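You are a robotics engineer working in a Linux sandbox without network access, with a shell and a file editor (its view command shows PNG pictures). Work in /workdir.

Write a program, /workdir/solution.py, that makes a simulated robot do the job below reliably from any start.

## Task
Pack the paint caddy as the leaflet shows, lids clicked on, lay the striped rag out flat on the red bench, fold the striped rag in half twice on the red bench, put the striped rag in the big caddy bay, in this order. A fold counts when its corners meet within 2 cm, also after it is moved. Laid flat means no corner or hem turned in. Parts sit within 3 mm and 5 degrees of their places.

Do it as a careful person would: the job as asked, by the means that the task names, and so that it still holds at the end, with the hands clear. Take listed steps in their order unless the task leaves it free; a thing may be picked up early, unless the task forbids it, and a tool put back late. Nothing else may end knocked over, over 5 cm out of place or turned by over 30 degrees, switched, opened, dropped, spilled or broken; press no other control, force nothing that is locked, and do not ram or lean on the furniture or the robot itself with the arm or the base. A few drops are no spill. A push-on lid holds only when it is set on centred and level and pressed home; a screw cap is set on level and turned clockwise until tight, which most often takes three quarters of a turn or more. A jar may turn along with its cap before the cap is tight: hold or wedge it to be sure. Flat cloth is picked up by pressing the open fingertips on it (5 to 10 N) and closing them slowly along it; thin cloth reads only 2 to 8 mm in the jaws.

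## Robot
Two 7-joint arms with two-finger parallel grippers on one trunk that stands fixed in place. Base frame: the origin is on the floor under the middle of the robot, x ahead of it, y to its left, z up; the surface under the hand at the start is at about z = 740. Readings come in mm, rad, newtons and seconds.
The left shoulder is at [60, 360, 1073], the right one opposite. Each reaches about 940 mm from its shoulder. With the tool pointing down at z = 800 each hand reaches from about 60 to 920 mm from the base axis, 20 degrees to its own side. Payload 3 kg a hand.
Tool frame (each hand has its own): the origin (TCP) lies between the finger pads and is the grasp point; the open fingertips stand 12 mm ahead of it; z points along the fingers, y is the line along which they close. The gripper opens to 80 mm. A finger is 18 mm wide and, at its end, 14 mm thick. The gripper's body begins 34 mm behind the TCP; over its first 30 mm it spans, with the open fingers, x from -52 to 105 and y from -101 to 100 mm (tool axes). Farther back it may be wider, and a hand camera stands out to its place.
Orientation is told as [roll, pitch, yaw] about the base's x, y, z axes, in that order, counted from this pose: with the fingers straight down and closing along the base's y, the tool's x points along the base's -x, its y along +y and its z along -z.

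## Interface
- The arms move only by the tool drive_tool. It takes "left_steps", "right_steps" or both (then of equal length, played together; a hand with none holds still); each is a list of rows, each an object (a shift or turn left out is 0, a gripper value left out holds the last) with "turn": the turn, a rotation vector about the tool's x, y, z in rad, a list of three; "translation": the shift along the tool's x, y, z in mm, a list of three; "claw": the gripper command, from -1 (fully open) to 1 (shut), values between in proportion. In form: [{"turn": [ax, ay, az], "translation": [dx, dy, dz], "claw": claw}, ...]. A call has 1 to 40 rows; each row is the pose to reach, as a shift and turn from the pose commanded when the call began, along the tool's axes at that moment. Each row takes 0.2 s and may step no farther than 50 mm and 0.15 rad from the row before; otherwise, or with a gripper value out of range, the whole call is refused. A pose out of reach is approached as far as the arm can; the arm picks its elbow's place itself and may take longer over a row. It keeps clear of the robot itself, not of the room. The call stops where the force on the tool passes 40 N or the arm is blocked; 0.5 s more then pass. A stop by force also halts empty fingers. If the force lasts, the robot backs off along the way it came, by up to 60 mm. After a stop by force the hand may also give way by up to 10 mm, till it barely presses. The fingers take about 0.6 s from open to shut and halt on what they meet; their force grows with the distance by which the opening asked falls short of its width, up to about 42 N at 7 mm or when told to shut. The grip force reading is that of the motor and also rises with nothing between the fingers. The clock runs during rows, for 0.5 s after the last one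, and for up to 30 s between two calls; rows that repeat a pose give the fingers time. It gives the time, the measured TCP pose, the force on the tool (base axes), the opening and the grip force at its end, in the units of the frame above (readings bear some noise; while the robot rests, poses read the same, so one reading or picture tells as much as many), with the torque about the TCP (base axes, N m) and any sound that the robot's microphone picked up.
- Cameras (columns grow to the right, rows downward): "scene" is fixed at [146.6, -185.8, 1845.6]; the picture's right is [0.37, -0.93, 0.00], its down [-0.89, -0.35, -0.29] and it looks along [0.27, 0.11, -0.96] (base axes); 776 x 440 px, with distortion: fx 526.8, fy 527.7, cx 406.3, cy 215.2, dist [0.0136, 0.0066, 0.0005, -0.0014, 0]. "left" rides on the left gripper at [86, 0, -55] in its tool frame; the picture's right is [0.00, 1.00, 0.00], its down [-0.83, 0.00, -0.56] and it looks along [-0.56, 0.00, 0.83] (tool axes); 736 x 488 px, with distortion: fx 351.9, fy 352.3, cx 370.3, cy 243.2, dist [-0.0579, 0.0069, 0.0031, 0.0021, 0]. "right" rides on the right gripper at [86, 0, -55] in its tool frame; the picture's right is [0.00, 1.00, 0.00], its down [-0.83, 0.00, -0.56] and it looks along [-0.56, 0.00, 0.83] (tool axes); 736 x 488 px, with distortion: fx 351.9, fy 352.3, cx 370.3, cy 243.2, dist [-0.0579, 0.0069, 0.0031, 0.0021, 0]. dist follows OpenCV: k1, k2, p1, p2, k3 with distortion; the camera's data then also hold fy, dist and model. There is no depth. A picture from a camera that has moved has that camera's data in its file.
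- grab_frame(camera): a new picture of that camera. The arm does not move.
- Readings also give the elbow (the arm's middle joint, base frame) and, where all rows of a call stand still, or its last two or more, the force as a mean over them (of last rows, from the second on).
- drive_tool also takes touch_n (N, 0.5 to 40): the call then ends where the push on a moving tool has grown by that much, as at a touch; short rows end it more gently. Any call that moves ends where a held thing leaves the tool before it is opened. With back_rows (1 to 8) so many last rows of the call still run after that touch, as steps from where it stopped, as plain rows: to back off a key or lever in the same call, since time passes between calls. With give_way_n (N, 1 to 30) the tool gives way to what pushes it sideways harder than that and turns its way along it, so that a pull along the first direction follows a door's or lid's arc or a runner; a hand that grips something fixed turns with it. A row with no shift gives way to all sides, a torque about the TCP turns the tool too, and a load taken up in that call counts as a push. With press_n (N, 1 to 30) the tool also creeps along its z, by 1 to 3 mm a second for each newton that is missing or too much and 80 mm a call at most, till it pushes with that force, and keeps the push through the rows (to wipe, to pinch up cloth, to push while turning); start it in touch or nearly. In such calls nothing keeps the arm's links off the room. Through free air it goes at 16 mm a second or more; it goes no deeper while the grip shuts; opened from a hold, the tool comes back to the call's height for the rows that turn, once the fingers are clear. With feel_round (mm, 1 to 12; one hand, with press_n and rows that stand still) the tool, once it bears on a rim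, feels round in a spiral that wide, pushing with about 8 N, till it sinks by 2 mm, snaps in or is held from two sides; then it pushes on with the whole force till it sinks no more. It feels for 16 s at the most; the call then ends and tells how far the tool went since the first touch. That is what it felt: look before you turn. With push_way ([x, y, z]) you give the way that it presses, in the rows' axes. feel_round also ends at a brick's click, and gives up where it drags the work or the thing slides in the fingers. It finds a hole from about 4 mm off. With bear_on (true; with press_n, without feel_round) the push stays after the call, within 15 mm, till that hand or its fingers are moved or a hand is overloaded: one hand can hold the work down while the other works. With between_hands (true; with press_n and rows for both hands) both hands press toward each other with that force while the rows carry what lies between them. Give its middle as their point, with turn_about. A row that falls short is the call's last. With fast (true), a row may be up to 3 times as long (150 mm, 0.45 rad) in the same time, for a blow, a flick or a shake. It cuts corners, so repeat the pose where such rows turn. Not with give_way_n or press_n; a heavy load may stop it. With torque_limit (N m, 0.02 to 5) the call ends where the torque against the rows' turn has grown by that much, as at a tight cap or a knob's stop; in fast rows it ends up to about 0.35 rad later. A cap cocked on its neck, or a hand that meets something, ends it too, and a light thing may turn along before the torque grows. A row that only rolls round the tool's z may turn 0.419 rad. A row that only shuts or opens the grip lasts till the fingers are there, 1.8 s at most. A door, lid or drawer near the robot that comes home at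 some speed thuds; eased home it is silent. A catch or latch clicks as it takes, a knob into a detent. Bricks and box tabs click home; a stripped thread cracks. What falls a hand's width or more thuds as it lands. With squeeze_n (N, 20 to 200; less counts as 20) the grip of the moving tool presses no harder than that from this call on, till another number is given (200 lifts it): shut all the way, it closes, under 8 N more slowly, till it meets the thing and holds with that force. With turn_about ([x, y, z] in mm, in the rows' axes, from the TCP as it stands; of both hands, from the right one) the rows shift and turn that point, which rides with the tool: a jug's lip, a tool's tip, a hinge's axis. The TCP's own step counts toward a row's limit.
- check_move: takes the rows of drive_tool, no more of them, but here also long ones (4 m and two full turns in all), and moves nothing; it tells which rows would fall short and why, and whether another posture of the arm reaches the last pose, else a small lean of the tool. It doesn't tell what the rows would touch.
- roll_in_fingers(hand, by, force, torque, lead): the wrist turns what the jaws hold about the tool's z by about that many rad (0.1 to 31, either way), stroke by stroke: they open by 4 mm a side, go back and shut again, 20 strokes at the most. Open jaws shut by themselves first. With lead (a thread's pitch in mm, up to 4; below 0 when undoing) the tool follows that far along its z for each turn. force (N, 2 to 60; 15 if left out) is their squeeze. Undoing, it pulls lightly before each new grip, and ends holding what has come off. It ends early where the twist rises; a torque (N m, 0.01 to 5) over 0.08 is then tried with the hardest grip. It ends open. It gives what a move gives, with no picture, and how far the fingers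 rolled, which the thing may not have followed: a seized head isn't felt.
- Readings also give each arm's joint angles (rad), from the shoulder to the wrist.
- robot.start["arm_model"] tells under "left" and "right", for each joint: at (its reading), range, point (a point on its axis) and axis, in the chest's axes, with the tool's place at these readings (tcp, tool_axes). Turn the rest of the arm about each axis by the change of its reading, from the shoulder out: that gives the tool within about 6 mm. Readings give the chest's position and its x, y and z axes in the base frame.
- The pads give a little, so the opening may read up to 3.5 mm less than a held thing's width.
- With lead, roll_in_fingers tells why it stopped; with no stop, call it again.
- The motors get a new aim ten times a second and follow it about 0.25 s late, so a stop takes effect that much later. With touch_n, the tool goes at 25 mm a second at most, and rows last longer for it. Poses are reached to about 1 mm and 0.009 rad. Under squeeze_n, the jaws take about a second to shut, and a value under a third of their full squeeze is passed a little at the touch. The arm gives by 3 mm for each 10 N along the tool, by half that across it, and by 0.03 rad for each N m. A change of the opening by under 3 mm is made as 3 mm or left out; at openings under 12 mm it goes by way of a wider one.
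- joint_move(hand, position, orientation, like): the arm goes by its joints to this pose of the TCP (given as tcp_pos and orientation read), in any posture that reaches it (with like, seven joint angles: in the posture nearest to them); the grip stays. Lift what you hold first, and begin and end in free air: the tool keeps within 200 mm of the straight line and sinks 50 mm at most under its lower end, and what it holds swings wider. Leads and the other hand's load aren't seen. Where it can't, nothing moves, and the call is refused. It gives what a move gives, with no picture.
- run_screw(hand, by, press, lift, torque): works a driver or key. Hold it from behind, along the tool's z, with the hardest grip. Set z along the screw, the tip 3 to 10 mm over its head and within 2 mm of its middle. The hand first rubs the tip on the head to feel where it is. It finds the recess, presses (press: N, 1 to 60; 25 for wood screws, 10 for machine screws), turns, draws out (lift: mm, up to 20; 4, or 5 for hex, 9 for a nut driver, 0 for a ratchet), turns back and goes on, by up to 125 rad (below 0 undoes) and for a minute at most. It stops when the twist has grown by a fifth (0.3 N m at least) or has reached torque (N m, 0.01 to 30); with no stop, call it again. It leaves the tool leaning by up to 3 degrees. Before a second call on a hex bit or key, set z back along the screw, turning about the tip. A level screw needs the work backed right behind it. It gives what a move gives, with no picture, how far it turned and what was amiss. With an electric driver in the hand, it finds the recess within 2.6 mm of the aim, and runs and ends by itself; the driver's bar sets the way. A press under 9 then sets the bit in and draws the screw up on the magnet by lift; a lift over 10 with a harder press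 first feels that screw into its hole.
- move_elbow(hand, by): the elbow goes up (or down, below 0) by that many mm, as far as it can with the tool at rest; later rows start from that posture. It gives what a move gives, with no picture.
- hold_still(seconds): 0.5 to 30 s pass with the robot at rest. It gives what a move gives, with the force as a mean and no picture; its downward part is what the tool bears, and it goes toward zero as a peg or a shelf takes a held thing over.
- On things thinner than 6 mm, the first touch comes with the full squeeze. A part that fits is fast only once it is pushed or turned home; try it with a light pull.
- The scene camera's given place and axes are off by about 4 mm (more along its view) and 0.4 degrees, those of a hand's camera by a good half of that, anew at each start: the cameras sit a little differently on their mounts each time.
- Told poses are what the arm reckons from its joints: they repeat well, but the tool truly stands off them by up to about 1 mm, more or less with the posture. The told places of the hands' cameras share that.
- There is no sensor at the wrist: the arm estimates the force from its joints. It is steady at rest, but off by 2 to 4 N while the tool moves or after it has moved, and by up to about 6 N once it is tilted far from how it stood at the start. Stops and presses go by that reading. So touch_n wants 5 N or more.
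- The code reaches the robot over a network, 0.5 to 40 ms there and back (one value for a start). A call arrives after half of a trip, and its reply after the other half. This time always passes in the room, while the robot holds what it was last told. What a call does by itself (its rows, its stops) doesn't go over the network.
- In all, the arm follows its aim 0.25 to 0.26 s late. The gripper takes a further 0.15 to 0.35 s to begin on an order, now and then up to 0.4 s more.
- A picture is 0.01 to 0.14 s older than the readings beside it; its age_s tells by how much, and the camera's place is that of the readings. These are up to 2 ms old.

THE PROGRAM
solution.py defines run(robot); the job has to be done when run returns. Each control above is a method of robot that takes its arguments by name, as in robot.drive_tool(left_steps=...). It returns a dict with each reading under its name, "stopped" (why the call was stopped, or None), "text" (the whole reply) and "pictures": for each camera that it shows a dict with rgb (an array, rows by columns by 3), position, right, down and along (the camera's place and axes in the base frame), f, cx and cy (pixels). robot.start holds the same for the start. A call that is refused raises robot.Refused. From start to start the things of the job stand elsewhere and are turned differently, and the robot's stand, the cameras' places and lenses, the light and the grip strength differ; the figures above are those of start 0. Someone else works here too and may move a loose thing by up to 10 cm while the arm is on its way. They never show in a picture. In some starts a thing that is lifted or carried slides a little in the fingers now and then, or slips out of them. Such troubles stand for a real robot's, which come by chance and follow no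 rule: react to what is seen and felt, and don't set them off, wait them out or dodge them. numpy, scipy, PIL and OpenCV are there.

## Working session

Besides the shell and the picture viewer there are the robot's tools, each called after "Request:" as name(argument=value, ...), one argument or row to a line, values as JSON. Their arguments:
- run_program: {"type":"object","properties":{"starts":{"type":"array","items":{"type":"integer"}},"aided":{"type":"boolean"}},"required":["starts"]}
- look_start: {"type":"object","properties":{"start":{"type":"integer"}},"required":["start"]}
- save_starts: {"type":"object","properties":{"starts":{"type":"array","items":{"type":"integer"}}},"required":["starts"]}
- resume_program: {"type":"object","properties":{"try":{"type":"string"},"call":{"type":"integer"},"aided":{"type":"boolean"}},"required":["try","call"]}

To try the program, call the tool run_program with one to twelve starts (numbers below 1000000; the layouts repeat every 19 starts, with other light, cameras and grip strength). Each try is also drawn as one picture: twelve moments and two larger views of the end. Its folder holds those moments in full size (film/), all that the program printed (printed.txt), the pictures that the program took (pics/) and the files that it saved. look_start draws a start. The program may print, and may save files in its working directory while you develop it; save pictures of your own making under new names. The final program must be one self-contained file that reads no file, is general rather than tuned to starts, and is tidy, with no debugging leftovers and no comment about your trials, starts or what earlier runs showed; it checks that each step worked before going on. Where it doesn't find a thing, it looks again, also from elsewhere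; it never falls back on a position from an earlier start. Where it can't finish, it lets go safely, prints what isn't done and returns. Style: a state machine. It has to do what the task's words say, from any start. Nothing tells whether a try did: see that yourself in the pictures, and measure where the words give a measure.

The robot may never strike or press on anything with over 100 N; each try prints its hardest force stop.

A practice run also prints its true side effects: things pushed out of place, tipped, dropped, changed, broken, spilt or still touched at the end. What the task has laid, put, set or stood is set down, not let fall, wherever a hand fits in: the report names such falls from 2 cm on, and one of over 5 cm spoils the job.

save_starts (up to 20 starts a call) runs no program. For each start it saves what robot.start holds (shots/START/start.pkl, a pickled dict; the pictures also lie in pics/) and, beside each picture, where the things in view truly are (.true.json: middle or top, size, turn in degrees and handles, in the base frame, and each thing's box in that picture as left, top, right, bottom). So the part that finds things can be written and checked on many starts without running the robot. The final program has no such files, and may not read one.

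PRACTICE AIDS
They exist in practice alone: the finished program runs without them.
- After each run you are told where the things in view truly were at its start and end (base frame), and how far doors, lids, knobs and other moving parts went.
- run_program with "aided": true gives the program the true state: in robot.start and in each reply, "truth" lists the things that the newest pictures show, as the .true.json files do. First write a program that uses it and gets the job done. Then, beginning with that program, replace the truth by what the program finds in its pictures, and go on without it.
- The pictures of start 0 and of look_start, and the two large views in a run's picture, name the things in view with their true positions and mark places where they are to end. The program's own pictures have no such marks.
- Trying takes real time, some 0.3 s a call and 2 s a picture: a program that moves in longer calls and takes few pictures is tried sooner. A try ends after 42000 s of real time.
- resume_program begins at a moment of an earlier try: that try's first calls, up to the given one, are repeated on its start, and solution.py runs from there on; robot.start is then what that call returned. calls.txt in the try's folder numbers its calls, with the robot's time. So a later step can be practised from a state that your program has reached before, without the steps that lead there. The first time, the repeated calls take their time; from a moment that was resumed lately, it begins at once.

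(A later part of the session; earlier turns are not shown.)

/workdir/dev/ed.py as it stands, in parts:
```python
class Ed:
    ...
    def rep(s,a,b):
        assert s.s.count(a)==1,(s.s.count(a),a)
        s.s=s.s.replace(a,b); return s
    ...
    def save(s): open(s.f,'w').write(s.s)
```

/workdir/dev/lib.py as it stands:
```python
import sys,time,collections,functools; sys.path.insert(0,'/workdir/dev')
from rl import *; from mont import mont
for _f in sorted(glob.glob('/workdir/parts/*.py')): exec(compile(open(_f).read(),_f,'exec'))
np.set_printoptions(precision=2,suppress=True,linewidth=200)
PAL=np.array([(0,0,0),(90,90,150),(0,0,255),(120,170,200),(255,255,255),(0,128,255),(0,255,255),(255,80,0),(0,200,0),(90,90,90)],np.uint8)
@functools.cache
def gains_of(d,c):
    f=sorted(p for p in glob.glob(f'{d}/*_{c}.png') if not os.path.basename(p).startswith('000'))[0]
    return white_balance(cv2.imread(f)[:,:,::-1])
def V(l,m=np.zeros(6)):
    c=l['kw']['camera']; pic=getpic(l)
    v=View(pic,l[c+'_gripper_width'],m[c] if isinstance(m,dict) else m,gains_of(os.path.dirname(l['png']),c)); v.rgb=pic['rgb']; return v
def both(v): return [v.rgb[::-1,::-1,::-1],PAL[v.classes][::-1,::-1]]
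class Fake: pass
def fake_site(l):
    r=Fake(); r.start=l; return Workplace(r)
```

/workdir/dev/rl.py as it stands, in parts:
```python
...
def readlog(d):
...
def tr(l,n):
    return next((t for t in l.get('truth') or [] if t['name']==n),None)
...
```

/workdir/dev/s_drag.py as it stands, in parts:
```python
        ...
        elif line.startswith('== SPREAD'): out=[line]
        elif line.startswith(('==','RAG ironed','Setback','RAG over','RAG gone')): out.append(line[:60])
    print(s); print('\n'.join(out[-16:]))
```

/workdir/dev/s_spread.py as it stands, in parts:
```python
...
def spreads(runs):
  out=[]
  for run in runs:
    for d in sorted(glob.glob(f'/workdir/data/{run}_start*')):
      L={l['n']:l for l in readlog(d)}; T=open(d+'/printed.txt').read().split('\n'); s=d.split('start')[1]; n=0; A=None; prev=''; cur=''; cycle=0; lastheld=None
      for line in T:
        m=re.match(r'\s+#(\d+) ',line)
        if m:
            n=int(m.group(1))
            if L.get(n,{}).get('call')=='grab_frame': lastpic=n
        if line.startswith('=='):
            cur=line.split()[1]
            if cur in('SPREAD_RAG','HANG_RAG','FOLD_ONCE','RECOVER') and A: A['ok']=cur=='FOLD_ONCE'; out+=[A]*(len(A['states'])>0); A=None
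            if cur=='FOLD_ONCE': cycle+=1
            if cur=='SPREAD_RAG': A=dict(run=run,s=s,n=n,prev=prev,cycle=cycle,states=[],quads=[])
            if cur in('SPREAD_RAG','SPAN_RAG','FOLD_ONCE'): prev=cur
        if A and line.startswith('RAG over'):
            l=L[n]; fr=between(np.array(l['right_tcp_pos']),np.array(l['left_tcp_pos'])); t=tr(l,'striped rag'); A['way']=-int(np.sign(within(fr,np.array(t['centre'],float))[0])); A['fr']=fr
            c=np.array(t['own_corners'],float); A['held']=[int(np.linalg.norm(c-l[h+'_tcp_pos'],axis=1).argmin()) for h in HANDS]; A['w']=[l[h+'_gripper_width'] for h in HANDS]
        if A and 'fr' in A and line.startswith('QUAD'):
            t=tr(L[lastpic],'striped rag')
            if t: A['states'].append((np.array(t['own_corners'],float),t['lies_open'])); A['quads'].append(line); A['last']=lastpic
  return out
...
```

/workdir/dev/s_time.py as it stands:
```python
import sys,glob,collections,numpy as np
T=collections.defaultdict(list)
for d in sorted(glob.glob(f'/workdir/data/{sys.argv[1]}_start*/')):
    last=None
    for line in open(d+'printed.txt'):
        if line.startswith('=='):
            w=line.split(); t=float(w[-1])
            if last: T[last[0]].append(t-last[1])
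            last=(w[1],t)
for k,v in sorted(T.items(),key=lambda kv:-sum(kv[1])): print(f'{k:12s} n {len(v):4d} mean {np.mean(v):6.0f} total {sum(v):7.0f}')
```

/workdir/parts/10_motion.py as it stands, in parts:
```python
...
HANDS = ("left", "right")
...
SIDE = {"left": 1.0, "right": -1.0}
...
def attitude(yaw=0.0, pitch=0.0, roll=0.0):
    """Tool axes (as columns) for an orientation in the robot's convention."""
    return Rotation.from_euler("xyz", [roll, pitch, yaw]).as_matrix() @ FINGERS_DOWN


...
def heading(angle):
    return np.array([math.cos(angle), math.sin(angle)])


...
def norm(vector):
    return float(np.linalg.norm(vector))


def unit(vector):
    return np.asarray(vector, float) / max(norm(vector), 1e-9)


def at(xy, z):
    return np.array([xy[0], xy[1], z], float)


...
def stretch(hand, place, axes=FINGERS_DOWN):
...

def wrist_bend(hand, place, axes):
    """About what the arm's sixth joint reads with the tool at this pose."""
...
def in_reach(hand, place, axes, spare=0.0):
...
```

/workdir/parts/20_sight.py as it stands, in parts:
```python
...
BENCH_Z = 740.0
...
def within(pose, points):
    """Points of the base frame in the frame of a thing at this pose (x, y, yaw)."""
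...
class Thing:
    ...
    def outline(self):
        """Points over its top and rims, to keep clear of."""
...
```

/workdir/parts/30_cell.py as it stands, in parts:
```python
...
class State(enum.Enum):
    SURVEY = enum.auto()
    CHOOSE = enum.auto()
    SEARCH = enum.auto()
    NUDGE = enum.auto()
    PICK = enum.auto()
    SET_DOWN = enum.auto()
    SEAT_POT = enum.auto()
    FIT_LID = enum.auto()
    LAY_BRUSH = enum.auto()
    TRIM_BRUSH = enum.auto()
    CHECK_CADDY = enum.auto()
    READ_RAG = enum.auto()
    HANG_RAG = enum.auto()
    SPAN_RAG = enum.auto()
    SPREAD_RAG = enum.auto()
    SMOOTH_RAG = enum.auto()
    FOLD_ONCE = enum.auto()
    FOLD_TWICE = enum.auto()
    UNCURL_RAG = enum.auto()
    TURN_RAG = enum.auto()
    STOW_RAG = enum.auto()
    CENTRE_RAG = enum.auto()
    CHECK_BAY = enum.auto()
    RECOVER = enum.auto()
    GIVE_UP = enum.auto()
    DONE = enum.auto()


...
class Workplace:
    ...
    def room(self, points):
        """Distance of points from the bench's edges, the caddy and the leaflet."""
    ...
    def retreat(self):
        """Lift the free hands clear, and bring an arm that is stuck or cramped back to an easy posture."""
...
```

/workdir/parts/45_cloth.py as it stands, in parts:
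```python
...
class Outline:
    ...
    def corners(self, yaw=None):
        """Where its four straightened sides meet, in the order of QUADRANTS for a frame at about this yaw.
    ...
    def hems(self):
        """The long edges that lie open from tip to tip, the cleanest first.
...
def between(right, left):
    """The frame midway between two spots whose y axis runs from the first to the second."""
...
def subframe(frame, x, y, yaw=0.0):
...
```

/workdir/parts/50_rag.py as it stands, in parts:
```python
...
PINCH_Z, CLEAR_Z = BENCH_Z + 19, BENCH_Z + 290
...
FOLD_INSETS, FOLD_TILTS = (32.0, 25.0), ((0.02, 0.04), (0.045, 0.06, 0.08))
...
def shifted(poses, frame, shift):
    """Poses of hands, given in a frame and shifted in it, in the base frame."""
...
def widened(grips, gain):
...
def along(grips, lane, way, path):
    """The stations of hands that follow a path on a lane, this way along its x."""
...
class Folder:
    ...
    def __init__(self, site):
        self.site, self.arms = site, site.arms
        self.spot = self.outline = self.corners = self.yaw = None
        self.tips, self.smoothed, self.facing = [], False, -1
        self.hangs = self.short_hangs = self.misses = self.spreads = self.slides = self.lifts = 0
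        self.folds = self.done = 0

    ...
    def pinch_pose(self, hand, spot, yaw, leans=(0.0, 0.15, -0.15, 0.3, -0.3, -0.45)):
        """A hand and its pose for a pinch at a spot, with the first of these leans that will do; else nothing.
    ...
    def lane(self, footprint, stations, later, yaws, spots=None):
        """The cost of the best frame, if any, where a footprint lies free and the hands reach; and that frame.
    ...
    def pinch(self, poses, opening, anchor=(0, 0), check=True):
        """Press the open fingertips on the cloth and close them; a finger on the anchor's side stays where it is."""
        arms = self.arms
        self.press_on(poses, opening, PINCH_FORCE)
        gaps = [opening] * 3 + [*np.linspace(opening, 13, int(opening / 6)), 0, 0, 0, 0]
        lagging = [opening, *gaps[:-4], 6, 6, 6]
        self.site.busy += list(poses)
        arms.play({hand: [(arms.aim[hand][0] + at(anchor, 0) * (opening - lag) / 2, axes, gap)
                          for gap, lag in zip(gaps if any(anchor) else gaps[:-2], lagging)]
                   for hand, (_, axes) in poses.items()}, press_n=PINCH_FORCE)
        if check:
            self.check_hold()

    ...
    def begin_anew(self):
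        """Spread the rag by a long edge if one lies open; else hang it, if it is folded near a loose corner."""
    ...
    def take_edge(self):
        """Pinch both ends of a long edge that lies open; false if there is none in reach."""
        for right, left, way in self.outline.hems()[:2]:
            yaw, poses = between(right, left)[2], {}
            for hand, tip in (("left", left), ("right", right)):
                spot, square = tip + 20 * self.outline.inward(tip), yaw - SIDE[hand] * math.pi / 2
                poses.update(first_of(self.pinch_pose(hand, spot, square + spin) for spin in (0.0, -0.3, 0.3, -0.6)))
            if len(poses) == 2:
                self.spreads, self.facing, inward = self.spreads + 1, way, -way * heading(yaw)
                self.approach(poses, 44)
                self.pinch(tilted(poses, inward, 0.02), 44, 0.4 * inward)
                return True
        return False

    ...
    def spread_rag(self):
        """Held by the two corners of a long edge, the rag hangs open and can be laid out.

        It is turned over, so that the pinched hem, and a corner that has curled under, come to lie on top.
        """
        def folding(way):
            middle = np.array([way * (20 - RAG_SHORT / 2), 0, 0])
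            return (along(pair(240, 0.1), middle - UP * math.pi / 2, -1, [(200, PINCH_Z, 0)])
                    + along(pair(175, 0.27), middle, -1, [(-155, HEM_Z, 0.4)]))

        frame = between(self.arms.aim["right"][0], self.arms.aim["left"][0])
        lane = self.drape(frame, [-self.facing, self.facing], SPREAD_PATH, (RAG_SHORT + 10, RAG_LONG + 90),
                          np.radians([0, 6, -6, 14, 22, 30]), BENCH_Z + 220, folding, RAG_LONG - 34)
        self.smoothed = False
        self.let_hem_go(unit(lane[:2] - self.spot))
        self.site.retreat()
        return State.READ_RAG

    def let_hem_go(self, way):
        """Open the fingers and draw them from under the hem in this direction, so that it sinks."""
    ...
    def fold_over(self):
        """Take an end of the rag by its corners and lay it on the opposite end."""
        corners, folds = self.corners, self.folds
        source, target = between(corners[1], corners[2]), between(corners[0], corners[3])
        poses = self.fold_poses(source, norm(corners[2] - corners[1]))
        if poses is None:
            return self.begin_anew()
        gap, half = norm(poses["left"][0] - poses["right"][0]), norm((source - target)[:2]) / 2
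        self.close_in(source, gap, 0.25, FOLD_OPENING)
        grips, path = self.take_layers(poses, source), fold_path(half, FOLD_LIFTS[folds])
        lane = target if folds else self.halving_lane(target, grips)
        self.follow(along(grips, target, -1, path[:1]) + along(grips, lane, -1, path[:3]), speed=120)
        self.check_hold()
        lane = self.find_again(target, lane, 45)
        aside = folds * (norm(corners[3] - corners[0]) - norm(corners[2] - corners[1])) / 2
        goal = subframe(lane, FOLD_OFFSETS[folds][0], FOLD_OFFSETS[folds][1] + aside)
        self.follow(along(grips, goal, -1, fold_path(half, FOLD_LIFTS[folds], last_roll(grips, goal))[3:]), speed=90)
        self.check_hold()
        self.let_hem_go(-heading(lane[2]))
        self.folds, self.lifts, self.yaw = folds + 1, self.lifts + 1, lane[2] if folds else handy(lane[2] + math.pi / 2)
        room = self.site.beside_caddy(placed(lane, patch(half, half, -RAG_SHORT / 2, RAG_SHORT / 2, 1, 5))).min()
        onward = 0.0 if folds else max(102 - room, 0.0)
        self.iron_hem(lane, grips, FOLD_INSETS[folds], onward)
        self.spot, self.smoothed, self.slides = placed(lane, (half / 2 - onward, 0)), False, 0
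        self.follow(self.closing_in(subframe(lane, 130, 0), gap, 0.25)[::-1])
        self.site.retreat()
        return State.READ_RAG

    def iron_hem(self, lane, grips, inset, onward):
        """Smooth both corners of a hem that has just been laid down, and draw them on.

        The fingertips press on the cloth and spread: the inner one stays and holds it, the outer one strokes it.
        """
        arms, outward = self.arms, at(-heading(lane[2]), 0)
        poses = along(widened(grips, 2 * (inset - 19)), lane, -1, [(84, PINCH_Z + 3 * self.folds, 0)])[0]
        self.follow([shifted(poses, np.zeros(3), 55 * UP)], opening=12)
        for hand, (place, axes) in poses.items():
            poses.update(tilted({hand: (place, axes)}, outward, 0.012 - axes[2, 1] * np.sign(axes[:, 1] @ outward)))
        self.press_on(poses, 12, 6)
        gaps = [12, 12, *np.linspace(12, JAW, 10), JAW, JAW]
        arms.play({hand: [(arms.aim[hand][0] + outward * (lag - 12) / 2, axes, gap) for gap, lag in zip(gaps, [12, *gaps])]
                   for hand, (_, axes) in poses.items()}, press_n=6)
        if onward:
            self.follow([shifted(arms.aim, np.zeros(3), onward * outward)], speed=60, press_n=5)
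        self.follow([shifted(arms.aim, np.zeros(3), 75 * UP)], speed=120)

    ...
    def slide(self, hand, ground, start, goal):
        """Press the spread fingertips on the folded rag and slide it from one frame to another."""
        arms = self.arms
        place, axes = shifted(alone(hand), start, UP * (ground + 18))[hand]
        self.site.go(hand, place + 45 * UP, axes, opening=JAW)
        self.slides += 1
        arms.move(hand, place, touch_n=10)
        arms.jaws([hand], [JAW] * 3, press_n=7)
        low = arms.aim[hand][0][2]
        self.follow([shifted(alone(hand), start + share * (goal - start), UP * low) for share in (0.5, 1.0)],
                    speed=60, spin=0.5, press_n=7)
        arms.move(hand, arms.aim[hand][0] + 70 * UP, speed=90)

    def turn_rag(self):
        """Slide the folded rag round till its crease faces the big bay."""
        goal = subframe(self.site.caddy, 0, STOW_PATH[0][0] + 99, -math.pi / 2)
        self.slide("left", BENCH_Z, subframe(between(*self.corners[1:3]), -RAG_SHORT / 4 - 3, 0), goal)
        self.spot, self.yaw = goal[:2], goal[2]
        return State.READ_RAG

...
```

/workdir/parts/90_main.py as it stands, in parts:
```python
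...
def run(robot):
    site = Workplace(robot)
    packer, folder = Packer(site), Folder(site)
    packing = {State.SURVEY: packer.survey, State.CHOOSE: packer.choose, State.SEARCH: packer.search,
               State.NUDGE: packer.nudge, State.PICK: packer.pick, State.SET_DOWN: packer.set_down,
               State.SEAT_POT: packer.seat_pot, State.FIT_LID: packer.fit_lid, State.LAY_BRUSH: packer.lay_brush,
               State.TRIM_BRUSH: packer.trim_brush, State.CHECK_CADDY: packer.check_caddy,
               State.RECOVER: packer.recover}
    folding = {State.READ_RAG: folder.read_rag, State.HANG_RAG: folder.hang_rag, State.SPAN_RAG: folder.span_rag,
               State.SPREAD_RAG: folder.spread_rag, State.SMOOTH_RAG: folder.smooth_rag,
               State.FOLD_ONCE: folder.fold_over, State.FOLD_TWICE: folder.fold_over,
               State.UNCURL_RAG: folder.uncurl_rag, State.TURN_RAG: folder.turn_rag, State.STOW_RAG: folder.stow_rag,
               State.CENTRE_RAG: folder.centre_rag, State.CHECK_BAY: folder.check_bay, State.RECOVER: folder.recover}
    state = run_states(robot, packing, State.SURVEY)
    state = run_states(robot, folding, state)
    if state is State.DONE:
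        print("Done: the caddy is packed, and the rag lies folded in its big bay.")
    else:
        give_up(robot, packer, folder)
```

View /workdir/view/sp0.png

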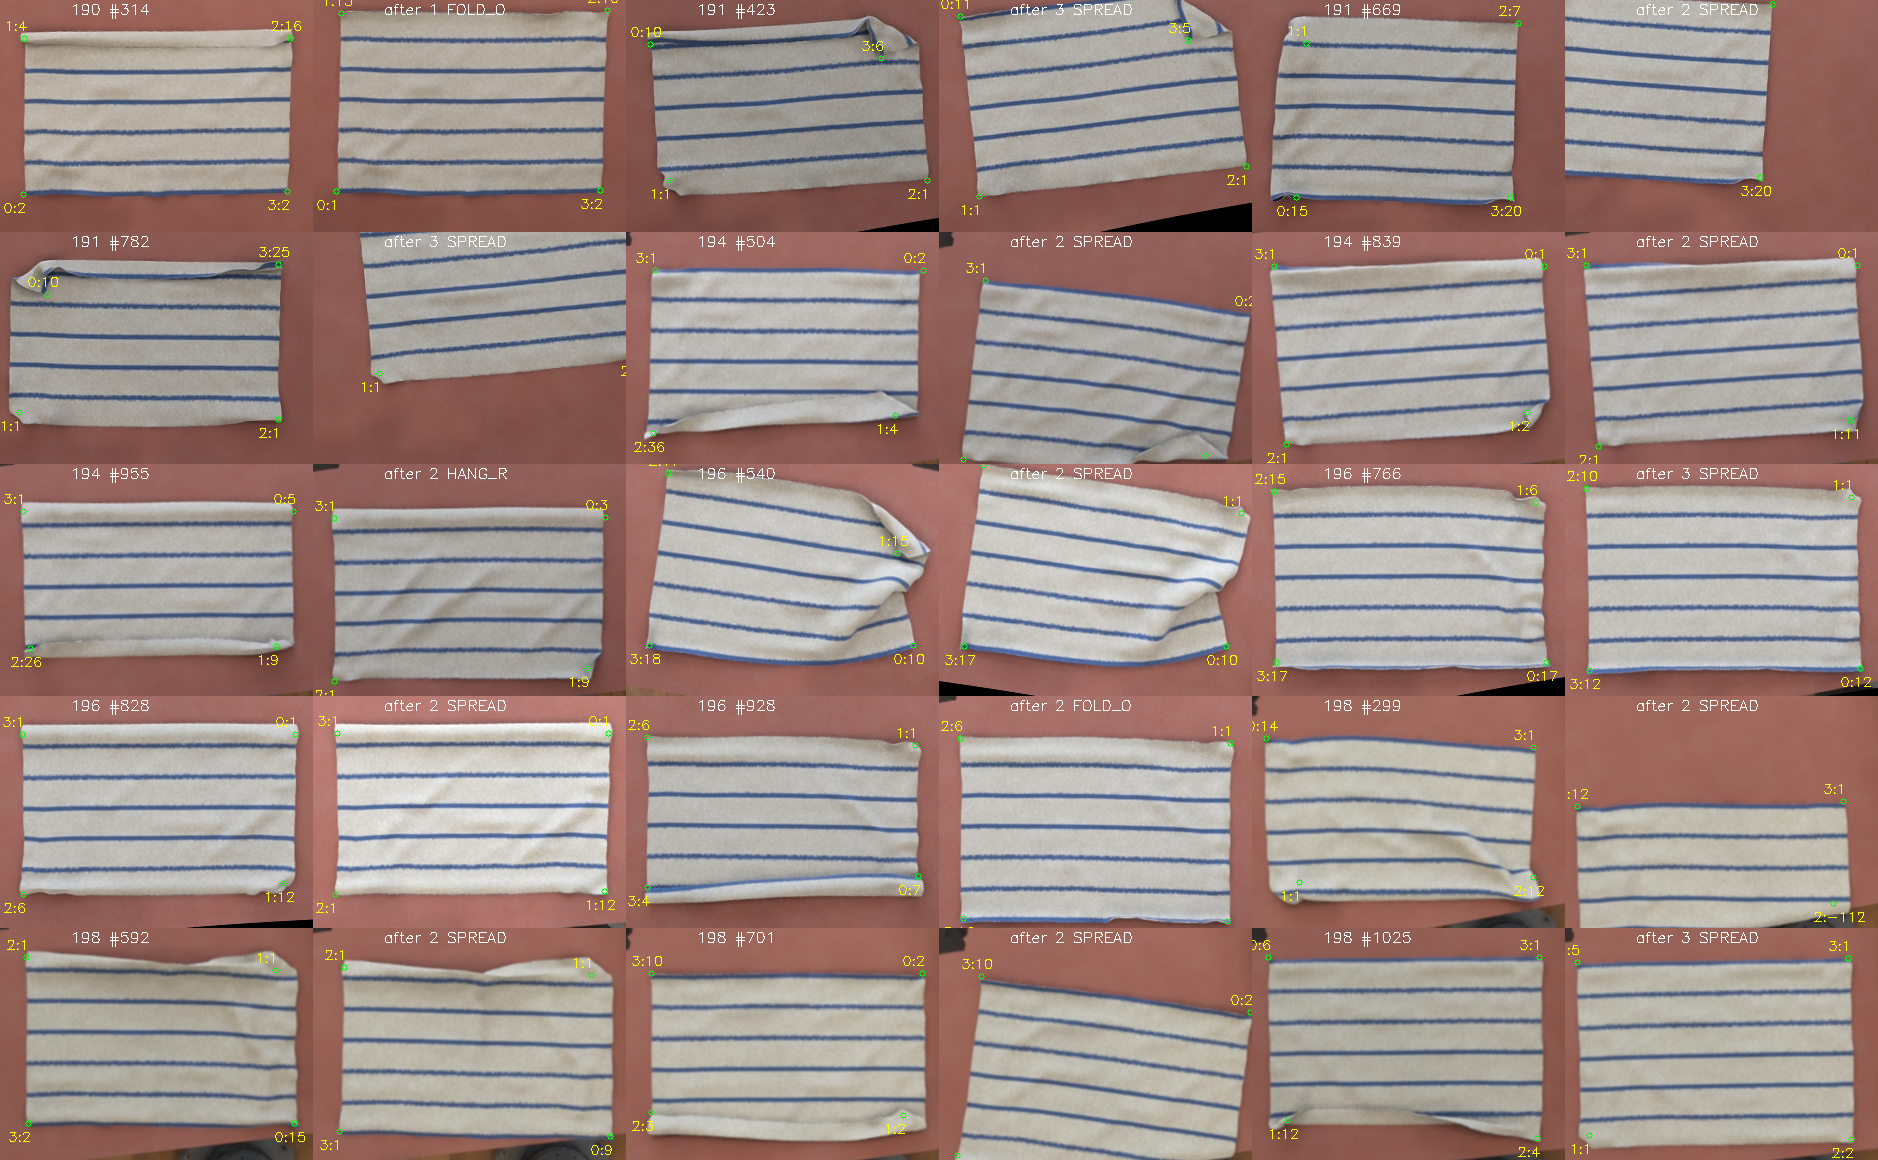

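```bash
cd /workdir/dev; cat > s_land.py <<'E'
from lib import *
import re
rows=[]
for d in sorted(glob.glob('/workdir/data/062_start*')):
    L={l['n']:l for l in readlog(d)}; cur=''; n=0
    for line in open(d+'/printed.txt'):
        m=re.match(r'\s+#(\d+) ',line)
        if m: n=int(m.group(1))
        if line.startswith('=='): cur=line.split()[1]
        if cur=='SPREAD_RAG' and line.startswith('RAG over'):
            l=L[n]; r,le=np.array(l['right_tcp_pos']),np.array(l['left_tcp_pos']); fr=between(r,le); t=tr(l,'striped rag'); way=-np.sign(within(fr,np.array(t['centre'],float))[0]); half=norm(r-le)/2
        if cur=='SPREAD_RAG' and line.startswith('RAG gone'):
            c=within(fr,np.array(eval(line[9:line.index(']]')+2]),float)); c[:,0]*=way
            h=c[np.argsort(-c[:,0])[:2]]; h=h[np.argsort(h[:,1])]; tl=c[np.argsort(c[:,0])[:2]]
            rows.append([way,half,h[0,0],-h[0,1]-half,h[0,2],h[1,0],h[1,1]-half,h[1,2],tl[:,0].min()])
R=np.array(rows)
np.set_printoptions(precision=0)
print(np.percentile(R,[5,15,25,50,75,85,95],axis=0))
print(R[np.argsort(R[:,2]+R[:,5])][::3])
E
python3 s_land.py; python3 s_spread.py 061; python3 s_time.py 2>/dev/null | tail -20
```

```text
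[[  -1.  181.  -23.  -15.    1.  -16.  -12.    1. -269.]
 [  -1.  191.    3.   -6.    2.    1.   -2.    1. -262.]
 [  -1.  199.   11.    1.    4.   13.    3.    1. -260.]
 [  -1.  204.   22.    8.   13.   24.    8.   10. -254.]
 [   0.  207.   31.   14.   17.   35.   13.   16. -242.]
 [   1.  207.   35.   16.   19.   43.   15.   19. -239.]
 [   1.  210.   43.   21.   27.   49.   21.   28. -227.]]
[[  -1.  190.  -24.    6.   27.  -31.   23.   13. -238.]
 [   1.  204.   17.   18.    5.  -46.  -27.   39. -246.]
 [  -1.  205.  -16.   -6.   25.  -11.  -26.   28. -228.]
 [   1.  207.   -0.    6.    5.   -6.  -17.    2. -226.]
 [  -1.  203.   -1.    6.    4.   -2.    5.    5. -242.]
 [  -1.  201.   23.  -12.   25.  -16.   18.    6. -262.]
 [   1.  181.   25.   17.   11.  -14.   -9.   20. -261.]
 [  -1.  174.   -4.   21.   13.   22.    2.   26. -242.]
 [  -1.  203.    7.    0.   27.   13.   -1.   32. -241.]
 [  -1.  207.   15.   13.   15.   16.    7.   16. -258.]
 [   1.  206.    4.   -7.    1.   30.   21.    1. -213.]
 [  -1.  204.   15.    6.   17.   22.   13.   16. -253.]
 [   1.  203.   28.   -7.   31.   10.    9.   21. -232.]
 [  -1.  207.   29.   20.    5.   14.  -10.    1. -281.]
 [  -1.  203.   19.    8.   13.   24.   16.    1. -257.]
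 [   1.  205.   16.   18.   15.   29.    5.   17. -261.]
 [   1.  206.   19.    6.   16.   27.   13.    9. -258.]
 [  -1.  198.   11.   16.   17.   36.    6.    7. -260.]
 [  -1.  204.   25.  -14.   21.   24.   -3.   28. -229.]
 [  -1.  184.   24.   33.   26.   28.    7.    1. -254.]
 [  -1.  210.   31.    1.    5.   23.    8.    1. -255.]
 [  -1.  210.   35.   -4.    3.   21.    4.   13. -251.]
 [  -1.  205.   20.    9.    4.   37.   11.    1. -263.]
 [  -1.  204.   22.    4.   17.   36.   10.   11. -232.]
 [  -1.  207.   28.   14.   13.   31.    7.    2. -256.]
 [  -1.  197.   32.   -8.   17.   30.   16.   11. -255.]
 [  -1.  190.   40.   -0.    1.   27.    7.    3. -267.]
 [   1.  204.   18.   13.   15.   50.   -0.   17. -261.]
 [   1.  206.   41.    4.   12.   30.   16.   15. -248.]
 [  -1.  204.   29.    7.   15.   45.    4.   13. -250.]
 [  -1.  203.   26.   12.   10.   51.    8.    6. -239.]
 [  -1.  205.   32.   16.    1.   50.    3.    1. -258.]
 [  -1.  208.   56.    3.    6.   29.    8.    1. -242.]]
('first', (0, 3), -1) 0 5
('first', (0, 3), 1) 1 7
('first', (1, 2), -1) 3 5
('first', (1, 2), 1) 2 6
('re', (0, 2), 1) 0 2
('re', (0, 3), -1) 5 6
('re', (0, 3), 1) 2 11
('re', (1, 2), -1) 0 13
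('re', (1, 2), 1) 3 4
```

```bash
cd /workdir && cp parts/50_rag.py dev/50_rag_062.py.txt && cat dev/ed.py && cat > /tmp/p63.py <<'E'
import sys; sys.path.insert(0,'/workdir/dev')
from ed import Ed
e=Ed('parts/50_rag.py')
e.rep('''        self.tips, self.smoothed, self.facing = [], False, -1
''','''        self.tips, self.smoothed, self.facing, self.shunned = [], False, -1, 0
''')
e.rep('''        for right, left, way in self.outline.hems()[:2]:
''','''        for right, left, way in sorted(self.outline.hems(), key=lambda hem: self.spreads and hem[2] == self.shunned)[:2]:
''')
e.rep('''        It is turned over, so that the pinched hem, and a corner that has curled under, come to lie on top.
''','''        It is turned over, so that the pinched hem, and a corner that has curled under, come to lie on top.
        Where the bench leaves no room for that, the opposite edge is taken the next time.
''')
e.rep('''        self.smoothed = False
        self.let_hem_go(unit(lane[:2] - self.spot))
        self.site.retreat()
''','''        outward, poses = unit(lane[:2] - self.spot), {}
        if self.facing * outward @ heading(lane[2]) > 0:
            self.shunned = self.facing
        for hand in HANDS:
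            spot = self.arms.aim[hand][0][:2] - 21 * outward - 12 * SIDE[hand] * heading(lane[2] + math.pi / 2)
            poses.update(self.pinch_pose(hand, spot, lane[2] - SIDE[hand] * math.pi / 2))
        self.smoothed, self.slides = False, 0
        self.let_hem_go(outward)
        if len(poses) == 2:
            self.iron_hem(shifted(poses, np.zeros(3), at(-34 * outward, 0)), at(outward, 0))
        self.site.retreat()
''')
e.rep('''        if poses is None:
            return self.begin_anew()
        gap, half''','''        if poses is None:
            return State.DRAW_RAG if self.slides < 2 else self.begin_anew()
        gap, half''')
e.rep('''        self.iron_hem(lane, grips, FOLD_INSETS[folds], onward)
''','''        poses = along(widened(grips, 2 * (FOLD_INSETS[folds] - 19)), lane, -1, [(84, PINCH_Z + 3 * self.folds, 0)])[0]
        self.iron_hem(poses, at(-heading(lane[2]), 0), onward)
''')
e.rep('''    def iron_hem(self, lane, grips, inset, onward):
''','''    def iron_hem(self, poses, outward, onward=0.0):
''')
e.rep('''        arms, outward = self.arms, at(-heading(lane[2]), 0)
        poses = along(widened(grips, 2 * (inset - 19)), lane, -1, [(84, PINCH_Z + 3 * self.folds, 0)])[0]
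''','''        arms = self.arms
''')
e.rep('''        """Press the spread fingertips on the folded rag and slide it from one frame to another."""''','''        """Press the spread fingertips on the rag and slide it from one frame to another."""''')
e.rep('''    def turn_rag(self):
''','''    def draw_rag(self):
        """Draw the rag by the end that stays down in the next fold, so that the hands can get at the other."""
        target = between(self.corners[0], self.corners[3])
        distance = np.clip(self.site.room(self.corners[[0, 3]]).min() - 2, 10, 35)
        self.slide("left", BENCH_Z, subframe(target, 40, 0), subframe(target, 40 - distance, 0))
        return State.READ_RAG

    def turn_rag(self):
''')
e.save()
e=Ed('parts/30_cell.py'); e.rep('''    FOLD_ONCE = enum.auto()
''','''    DRAW_RAG = enum.auto()
    FOLD_ONCE = enum.auto()
'''); e.save()
e=Ed('parts/90_main.py'); e.rep('''State.SMOOTH_RAG: folder.smooth_rag,
''','''State.SMOOTH_RAG: folder.smooth_rag, State.DRAW_RAG: folder.draw_rag,
'''); e.save()
E
python3 /tmp/p63.py; cat dev/s_stop2.py; cat dev/spy.py dev/tail.py
```

```text
class Ed:
    def __init__(s,f): s.f='/workdir/'+f; s.s=open(s.f).read()
    def rep(s,a,b):
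        assert s.s.count(a)==1,(s.s.count(a),a)
        s.s=s.s.replace(a,b); return s
    def cut(s,a,b,new):
        i=s.s.index(a); j=s.s.index(b,i) if b else len(s.s); s.s=s.s[:i]+new+s.s[j:]; return s
    def save(s): open(s.f,'w').write(s.s)
from lib import *
R=[]
for d in sorted(glob.glob('/workdir/data/061_start*')+glob.glob('/workdir/data/059_start*')):
    for l in readlog(d):
        if l['call']=='drive_tool' and l['kw'].get('press_n')==8.0 and 'left_steps' in l['kw'] and len(l['kw']['left_steps'])>5:
            p=np.array(l['left_tcp_pos']); r,pi,y=l['left_orientation']; ax=attitude(y,pi,r); q=l['left_joint angles']
            R.append((bool(l.get('stopped')),q[5],wrist_bend('left',p,ax),q[6],q[3],q[4],angles('left',p,ax)[1],stretch('left',p,ax)))
R=np.array(R)
for name,k,bins in (('q5',1,[-1,-.3,-.2,-.1,0,.06,.1,.15,.2,.3,.5,1,3]),('bend',2,[-1,-.3,-.2,-.1,0,.06,.1,.15,.2,.3,.5,1,3]),('q6',3,[-4,-3,-2.5,-2,-1,0,1,2,3]),('q3',4,[0,2,2.4,2.6,2.7,2.8,3]),('stretch',7,[0,260,300,340,380,420,500,800])):
    print(name,[(a,int(R[(R[:,k]>=a)&(R[:,k]<b),0].sum()),int(((R[:,k]>=a)&(R[:,k]<b)).sum())) for a,b in zip(bins,bins[1:])])
print(R[R[:,0]>0].round(2))

import pickle as _pk, time as _tm
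class Spy:
    def __init__(s, robot):
        s._r = robot; s.start = robot.start; s.Refused = robot.Refused; s.n = 0; s.log = []; s.truth = {}; s.t0=_tm.time()
        s._note(robot.start)
    def _note(s, r):
        for t in r.get('truth') or []: s.truth[t['name']] = t
    def __getattr__(s, name):
        def call(**kw):
            t = _tm.time()
            try: r = getattr(s._r, name)(**kw)
            except s.Refused as e:
                print('  REFUSED', name, e); raise
            s.n += 1; s._note(r)
            d = {k: v for k, v in r.items() if k != 'pictures'}
            d['call'] = name; d['kw'] = kw; d['n'] = s.n
            d['cams'] = {c: {k: v for k, v in p.items() if k != 'rgb'} for c, p in (r.get('pictures') or {}).items()}
            with open('log.pkl', 'ab') as f: _pk.dump(d, f)
            if name in ('drive_tool', 'joint_move', 'hold_still', 'move_elbow'):
                hs = [h for h in ('left', 'right') if h + '_steps' in kw or kw.get('hand') == h] or ['left', 'right']
                known = ('time', 'left_', 'right_', 'chest', 'left joints', 'right joints')
                extra = [l for l in r['text'].split('\n') if not l.startswith(known)]
                o = {k: v for k, v in kw.items() if not k.endswith('_steps')}
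                print(f"  #{s.n} t={r['time']} r={_tm.time()-t:.1f}", *[f"{h[0].upper()}{len(kw.get(h+'_steps',[]))} {r[h+'_tcp_pos']} o{r[h+'_orientation']} F{r[h+'_contact_force']} w{r[h+'_gripper_width']}" for h in hs], o or '', extra or '')
            elif name == 'grab_frame': print(f"  #{s.n} pic {kw['camera']}")
            else: print(f"  #{s.n} {name} {r['text'][:200]}")
            return r
        return call

_run = run
def run(robot):
    spy = Spy(robot)
    try: _run(spy)
    except Exception:
        import traceback; print('CRASH', ' | '.join(l.strip()[:110] for l in traceback.format_exc().splitlines() if l.strip(' ~^'))[-700:])
    print('real', round(_tm.time() - spy.t0)); print(' ' * 3000)
```

```bash
cd /workdir/dev && cat > s_stop3.py <<'E'
from lib import *
R=[]
for d in sorted(glob.glob('/workdir/data/062_start*')):
    L=readlog(d)
    for i,l in enumerate(L):
        if l['call']=='drive_tool' and l.get('stopped') and 'touch_n' not in l['kw'] and 'press_n' in l['kw']:
            print(d[-3:],l['n'],l['stopped'][:110])
            for m in L[i-3:i+1]:
                if m['call']!='drive_tool': continue
                p=np.array(m['left_tcp_pos']); r,pi,y=m['left_orientation']; ax=attitude(y,pi,r)
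                print('    ',m['n'],len(m['kw'].get('left_steps',[])),p,m['left_orientation'],m['left_joint angles'],m['left_contact_force'],m['left_gripper_width'],round(wrist_bend('left',p,ax),2),round(stretch('left',p,ax)))
E
python3 s_stop3.py
```

```text
219 885 stopped in row 7 (left hand): the force on the tool passed its limit at 63 N (the readings are from after the 
     882 3 [440.5 424.2 780.4] [0.014, 0.005, -1.658] [-0.211, 0.267, 0.028, 2.744, -0.073, 0.117, -1.772] [0.3, -0.3, 0.5] 43.7 0.12 307
     883 2 [439.7 424.1 758.3] [0.012, 0.005, -1.658] [-0.197, 0.351, 0.01, 2.723, -0.087, 0.056, -1.759] [-0.1, -0.8, 0.6] 43.7 0.06 314
     884 3 [440.2 424.4 752.9] [0.018, 0.005, -1.658] [-0.195, 0.372, 0.007, 2.717, -0.089, 0.033, -1.758] [-2.6, 0.3, 7.2] 43.7 0.03 315
     885 14 [440.6 423.7 753.1] [0.025, 0.0, -1.658] [-0.213, 0.372, 0.024, 2.719, -0.087, 0.028, -1.763] [-0.9, -0.5, 2.1] 28.3 0.02 315
219 900 stopped in row 8 (left hand): the force on the tool passed its limit at 51 N (the readings are from after the 
     897 3 [440.9 429.6 780.5] [0.019, 0.0, -1.651] [-0.353, 0.272, 0.117, 2.737, -0.213, 0.119, -1.679] [-0.2, -0.7, 0.3] 43.5 0.11 308
     898 2 [440.5 429.6 758.7] [0.019, 0.0, -1.653] [-0.302, 0.353, 0.059, 2.716, -0.246, 0.058, -1.651] [0.9, 0.1, 0.5] 43.5 0.05 315
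     899 3 [440.5 430.  753.1] [0.021, 0.0, -1.651] [-0.288, 0.375, 0.044, 2.709, -0.253, 0.038, -1.646] [1.0, 0.0, 2.9] 43.5 0.03 316
     900 14 [443.  429.6 753.1] [0.023, 0.004, -1.66] [-0.278, 0.379, 0.037, 2.702, -0.258, 0.04, -1.646] [-1.1, -1.5, 9.7] 23.3 0.03 318
220 308 stopped in row 5 (left hand): the force on the tool passed its limit at 58 N (the readings are from after the 
     305 3 [404.5 311.2 780.9] [0.018, -0.154, -0.989] [-0.169, 0.274, 0.475, 2.786, 1.133, -0.042, -1.841] [1.3, 0.8, -0.8] 44.0 -0.11 256
     306 2 [404.3 311.  759.5] [0.018, -0.154, -0.989] [-0.377, 0.431, 0.668, 2.733, 1.211, -0.18, -1.976] [0.9, 0.1, 0.8] 44.0 -0.18 265
     307 3 [404.8 310.  754.7] [0.023, -0.152, -0.991] [-0.422, 0.475, 0.709, 2.726, 1.19, -0.227, -1.974] [1.3, 0.2, 3.1] 44.0 -0.2 267
     308 14 [405.3 310.  754.7] [0.021, -0.146, -0.993] [-0.372, 0.457, 0.665, 2.723, 1.206, -0.202, -1.977] [0.6, 0.1, 2.2] 42.2 -0.19 268
220 323 stopped in row 5 (left hand): the force on the tool passed its limit at 46 N (the readings are from after the 
     320 3 [405.3 312.5 780.1] [0.018, -0.15, -1.0] [-0.225, 0.281, 0.511, 2.8, 1.038, -0.056, -1.778] [1.6, 0.0, -1.0] 44.0 -0.1 258
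     321 2 [404.8 312.4 758.4] [0.018, -0.15, -1.0] [-0.368, 0.421, 0.637, 2.763, 1.058, -0.175, -1.847] [0.6, 1.0, 0.4] 44.0 -0.17 266
     322 3 [405.5 311.7 754.4] [0.021, -0.15, -1.0] [-0.38, 0.447, 0.649, 2.756, 1.047, -0.199, -1.845] [2.0, 1.5, 3.8] 44.0 -0.19 268
     323 14 [405.1 312.1 754.2] [0.023, -0.146, -1.001] [-0.375, 0.445, 0.644, 2.758, 1.047, -0.199, -1.845] [2.2, 0.0, 3.6] 43.9 -0.19 268
220 338 stopped in row 1 (left hand): the force on the tool passed its limit at 49 N (the readings are from after the 
     335 3 [404.1 310.6 780.5] [0.014, -0.156, -0.998] [-0.316, 0.283, 0.583, 2.826, 0.909, -0.073, -1.669] [1.2, 0.5, 0.0] 44.0 -0.11 257
     336 2 [404.  310.3 758.3] [0.014, -0.156, -0.998] [-0.387, 0.414, 0.635, 2.796, 0.888, -0.178, -1.696] [1.8, 0.2, -0.6] 44.0 -0.18 266
     337 3 [404.6 309.7 754.4] [0.017, -0.154, -0.998] [-0.387, 0.436, 0.634, 2.789, 0.881, -0.201, -1.695] [2.3, 1.1, 7.0] 44.0 -0.19 268
     338 14 [404.7 309.8 754.4] [0.019, -0.152, -0.998] [-0.384, 0.435, 0.632, 2.789, 0.883, -0.201, -1.693] [0.7, -0.1, 3.2] 43.9 -0.19 268
220 353 stopped in row 1 (left hand): the force on the tool passed its limit at 42 N (the readings are from after the 
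     350 3 [405.7 309.9 780.1] [0.018, -0.154, -0.986] [-0.358, 0.286, 0.586, 2.852, 0.698, -0.093, -1.484] [1.5, 0.7, 0.3] 43.9 -0.11 258
     351 2 [405.  310.5 758.3] [0.016, -0.154, -0.984] [-0.37, 0.4, 0.579, 2.826, 0.674, -0.182, -1.496] [1.0, 0.3, -0.1] 43.9 -0.18 266
     352 3 [405.6 309.7 754.6] [0.023, -0.154, -0.986] [-0.361, 0.419, 0.572, 2.82, 0.67, -0.202, -1.496] [1.9, 1.9, 2.4] 43.9 -0.2 268
     353 14 [405.4 309.8 754.6] [0.021, -0.152, -0.986] [-0.361, 0.417, 0.572, 2.822, 0.67, -0.201, -1.496] [1.0, 0.4, 1.7] 43.9 -0.19 268
225 213 stopped in row 3 (right hand): the force on the tool passed its limit at 40 N (the readings are from after the
     211 0 [ 403.5  679.  1001. ] [0.0, 0.004, 0.494] [0.798, -1.056, -1.346, 2.335, -1.045, 1.374, 0.492] [1.0, -0.7, -1.3] 76.4 0.86 405
     212 0 [ 403.5  678.9 1001.1] [0.0, 0.004, 0.494] [0.798, -1.056, -1.346, 2.335, -1.045, 1.374, 0.492] [-0.8, -0.7, -1.4] 76.4 0.86 405
     213 0 [ 403.6  678.9 1001. ] [0.0, 0.004, 0.494] [0.798, -1.056, -1.346, 2.335, -1.045, 1.374, 0.492] [-0.4, -0.5, -1.8] 76.4 0.86 405
```

```bash
cd /workdir/dev && sed -i "s#glob.glob('/workdir/data/059_start\*')#glob.glob('/workdir/data/059_start*')+glob.glob('/workdir/data/062_start*')+glob.glob('/workdir/data/04*_start*')#" s_stop2.py && python3 s_stop2.py
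```

```text
q5 [(-1, 0, 0), (-0.3, 3, 3), (-0.2, 1, 1), (-0.1, 3, 7), (0, 18, 38), (0.06, 3, 52), (0.1, 1, 46), (0.15, 0, 36), (0.2, 5, 132), (0.3, 9, 284), (0.5, 5, 539), (1, 0, 66)]
bend [(-1, 0, 0), (-0.3, 0, 0), (-0.2, 4, 4), (-0.1, 3, 8), (0, 19, 59), (0.06, 2, 53), (0.1, 1, 39), (0.15, 0, 52), (0.2, 7, 186), (0.3, 8, 332), (0.5, 4, 433), (1, 0, 38)]
q6 [(-4, 4, 23), (-3, 6, 215), (-2.5, 6, 150), (-2, 25, 601), (-1, 4, 116), (0, 2, 74), (1, 1, 20), (2, 0, 5)]
q3 [(0, 4, 522), (2, 1, 279), (2.4, 7, 218), (2.6, 5, 112), (2.7, 24, 60), (2.8, 7, 13)]
stretch [(0, 0, 2), (260, 16, 30), (300, 19, 115), (340, 4, 154), (380, 4, 146), (420, 1, 204), (500, 4, 553)]
[[  1.     0.33   0.3   -3.18   2.63  -0.37  -2.68 339.47]
 [  1.     0.4    0.38  -2.95   2.78  -0.36  -2.43 290.92]
 [  1.     0.22   0.21   1.8    2.47  -0.24   2.41 389.25]
 [  1.     0.78   0.75  -0.08   1.41  -0.38   0.5  639.22]
 [  1.     0.4    0.4   -3.18   2.77  -0.03  -2.42 299.41]
 [  1.     0.07   0.04  -0.17   2.7   -0.58   0.17 311.69]
 [  1.     0.05   0.05  -1.53   2.7    0.02  -0.73 320.48]
 [  1.     0.76   0.74   0.2    1.45   0.24   1.12 634.41]
 [  1.     0.22   0.21  -3.     2.8   -0.07  -2.26 290.27]
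 [  1.     0.03   0.03  -1.68   2.72  -0.04  -0.92 314.98]
 [  1.     0.04   0.03  -1.44   2.71  -0.34  -0.91 314.42]
 [  1.     0.39   0.31  -2.92   2.57  -0.6   -2.56 350.79]
 [  1.     0.06   0.06  -2.09   2.71   0.18  -1.17 317.17]
 [  1.     0.03   0.02  -2.11   2.72   0.25  -1.14 313.48]
 [  1.     0.14   0.14  -1.76   2.58  -0.04  -1.   358.26]
 [  1.     0.02   0.02  -1.74   2.73  -0.05  -0.98 311.19]
 [  1.     0.04   0.03  -1.46   2.7   -0.44  -1.01 315.01]
 [  1.     0.1    0.08  -1.4    2.66  -0.45  -0.95 328.58]
 [  1.     0.23   0.21  -2.96   2.78  -0.39  -2.45 291.44]
 [  1.     0.3    0.3   -2.8    2.62   0.02  -1.99 344.5 ]
 [  1.     0.54   0.4   -1.83   2.09  -0.74  -1.55 486.08]
 [  1.     0.81   0.71  -1.54   1.51  -0.6   -1.08 619.54]
 [  1.     0.33   0.25  -1.77   2.56  -0.66  -1.44 352.36]
 [  1.     0.45   0.4   -2.78   2.44  -0.47  -2.33 393.7 ]
 [  1.     0.09   0.08  -1.06   2.7   -0.26  -0.46 317.5 ]
 [  1.     0.03   0.01  -2.37   2.72   0.48  -1.21 307.38]
 [  1.     0.05   0.05  -1.52   2.72   0.01  -0.72 315.29]
 [  1.     0.21   0.21   0.05   2.49   0.08   0.89 385.52]
 [  1.     0.05   0.04  -0.79   2.75  -0.4   -0.31 299.51]
 [  1.     0.29   0.27  -3.11   2.67   0.27  -2.12 327.73]
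 [  1.     0.37   0.33  -2.05   2.48  -0.43  -1.56 384.62]
 [  1.     0.01   0.01  -1.37   2.74  -0.19  -0.73 309.2 ]
 [  1.     0.01   0.01  -1.96   2.74   0.02  -1.15 308.55]
 [  1.     0.01   0.01  -1.76   2.74  -0.23  -1.15 307.79]
 [  1.     0.73   0.67  -0.97   1.56  -0.48  -0.45 611.89]
 [  1.    -0.07  -0.09  -2.47   2.84   0.7   -1.15 262.69]
 [  1.    -0.07  -0.08  -2.28   2.86   0.45  -1.16 264.  ]
 [  1.     0.02   0.02  -1.45   2.83  -0.    -0.66 278.97]
 [  1.     0.01   0.01  -1.58   2.85   0.17  -0.67 273.09]
 [  1.     0.01   0.    -1.68   2.85   0.3   -0.67 271.  ]
 [  1.     0.5    0.36  -3.42   2.75   0.77  -2.08 289.33]
 [  1.    -0.    -0.02  -1.85   2.85   0.58  -0.64 262.07]
 [  1.     0.03   0.02  -1.76   2.72  -0.09  -1.04 314.71]
 [  1.     0.04   0.03  -1.65   2.7   -0.26  -1.06 318.01]
 [  1.    -0.2   -0.19  -1.98   2.72   1.21  -0.12 268.5 ]
 [  1.    -0.2   -0.19  -1.84   2.76   1.05  -0.14 268.27]
 [  1.    -0.2   -0.19  -1.69   2.79   0.88  -0.13 267.96]
 [  1.    -0.2   -0.19  -1.5    2.82   0.67  -0.12 268.12]]
```

```bash
cd /workdir/dev && cat > t_bend.py <<'E'
from lib import *
for y in (200,260,310,360,420,480):
    row=[]
    for x in range(340,481,20):
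        best=None
        for spin in (0,-.3,.3,-.6,.6):
            for lean in (0,.15,-.15,.3,-.3,-.45):
                p,a=at((x,y),PINCH_Z),attitude(-math.pi/2+spin,-lean)
                if in_reach('left',p,a,4) and wrist_bend('left',p,a)>0.1 and best is None: best=(spin,lean)
        row.append(f'{str(best):14s}')
    print(y,''.join(row))
E
python3 t_bend.py
```

```text
200 (0, -0.3)     (0, -0.15)    (0, -0.15)    (0, -0.15)    (0, -0.15)    (0, 0)        (0, 0)        (0, 0)        
260 (0, -0.3)     (0, -0.3)     (0, -0.3)     (0, -0.15)    (0, -0.15)    (0, -0.15)    (0, 0)        (0, 0)        
310 (0, -0.45)    (0, -0.45)    (0, -0.3)     (0, -0.3)     (0, -0.3)     (0, -0.15)    (0, 0)        (0, 0)        
360 (0.3, -0.45)  (-0.3, 0.3)   (0, -0.45)    (0, -0.45)    (0, -0.45)    (0, 0.3)      (0, 0)        (0, 0)        
420 (-0.3, 0.3)   (-0.3, 0.3)   (0, 0.3)      (0, 0.3)      (0, 0.3)      (0, 0.15)     (0, 0)        (0, 0)        
480 (0, 0.3)      (0, 0.3)      (0, 0.3)      (0, 0.15)     (0, 0.15)     (0, 0)        (0, 0)        (0, 0)        
```

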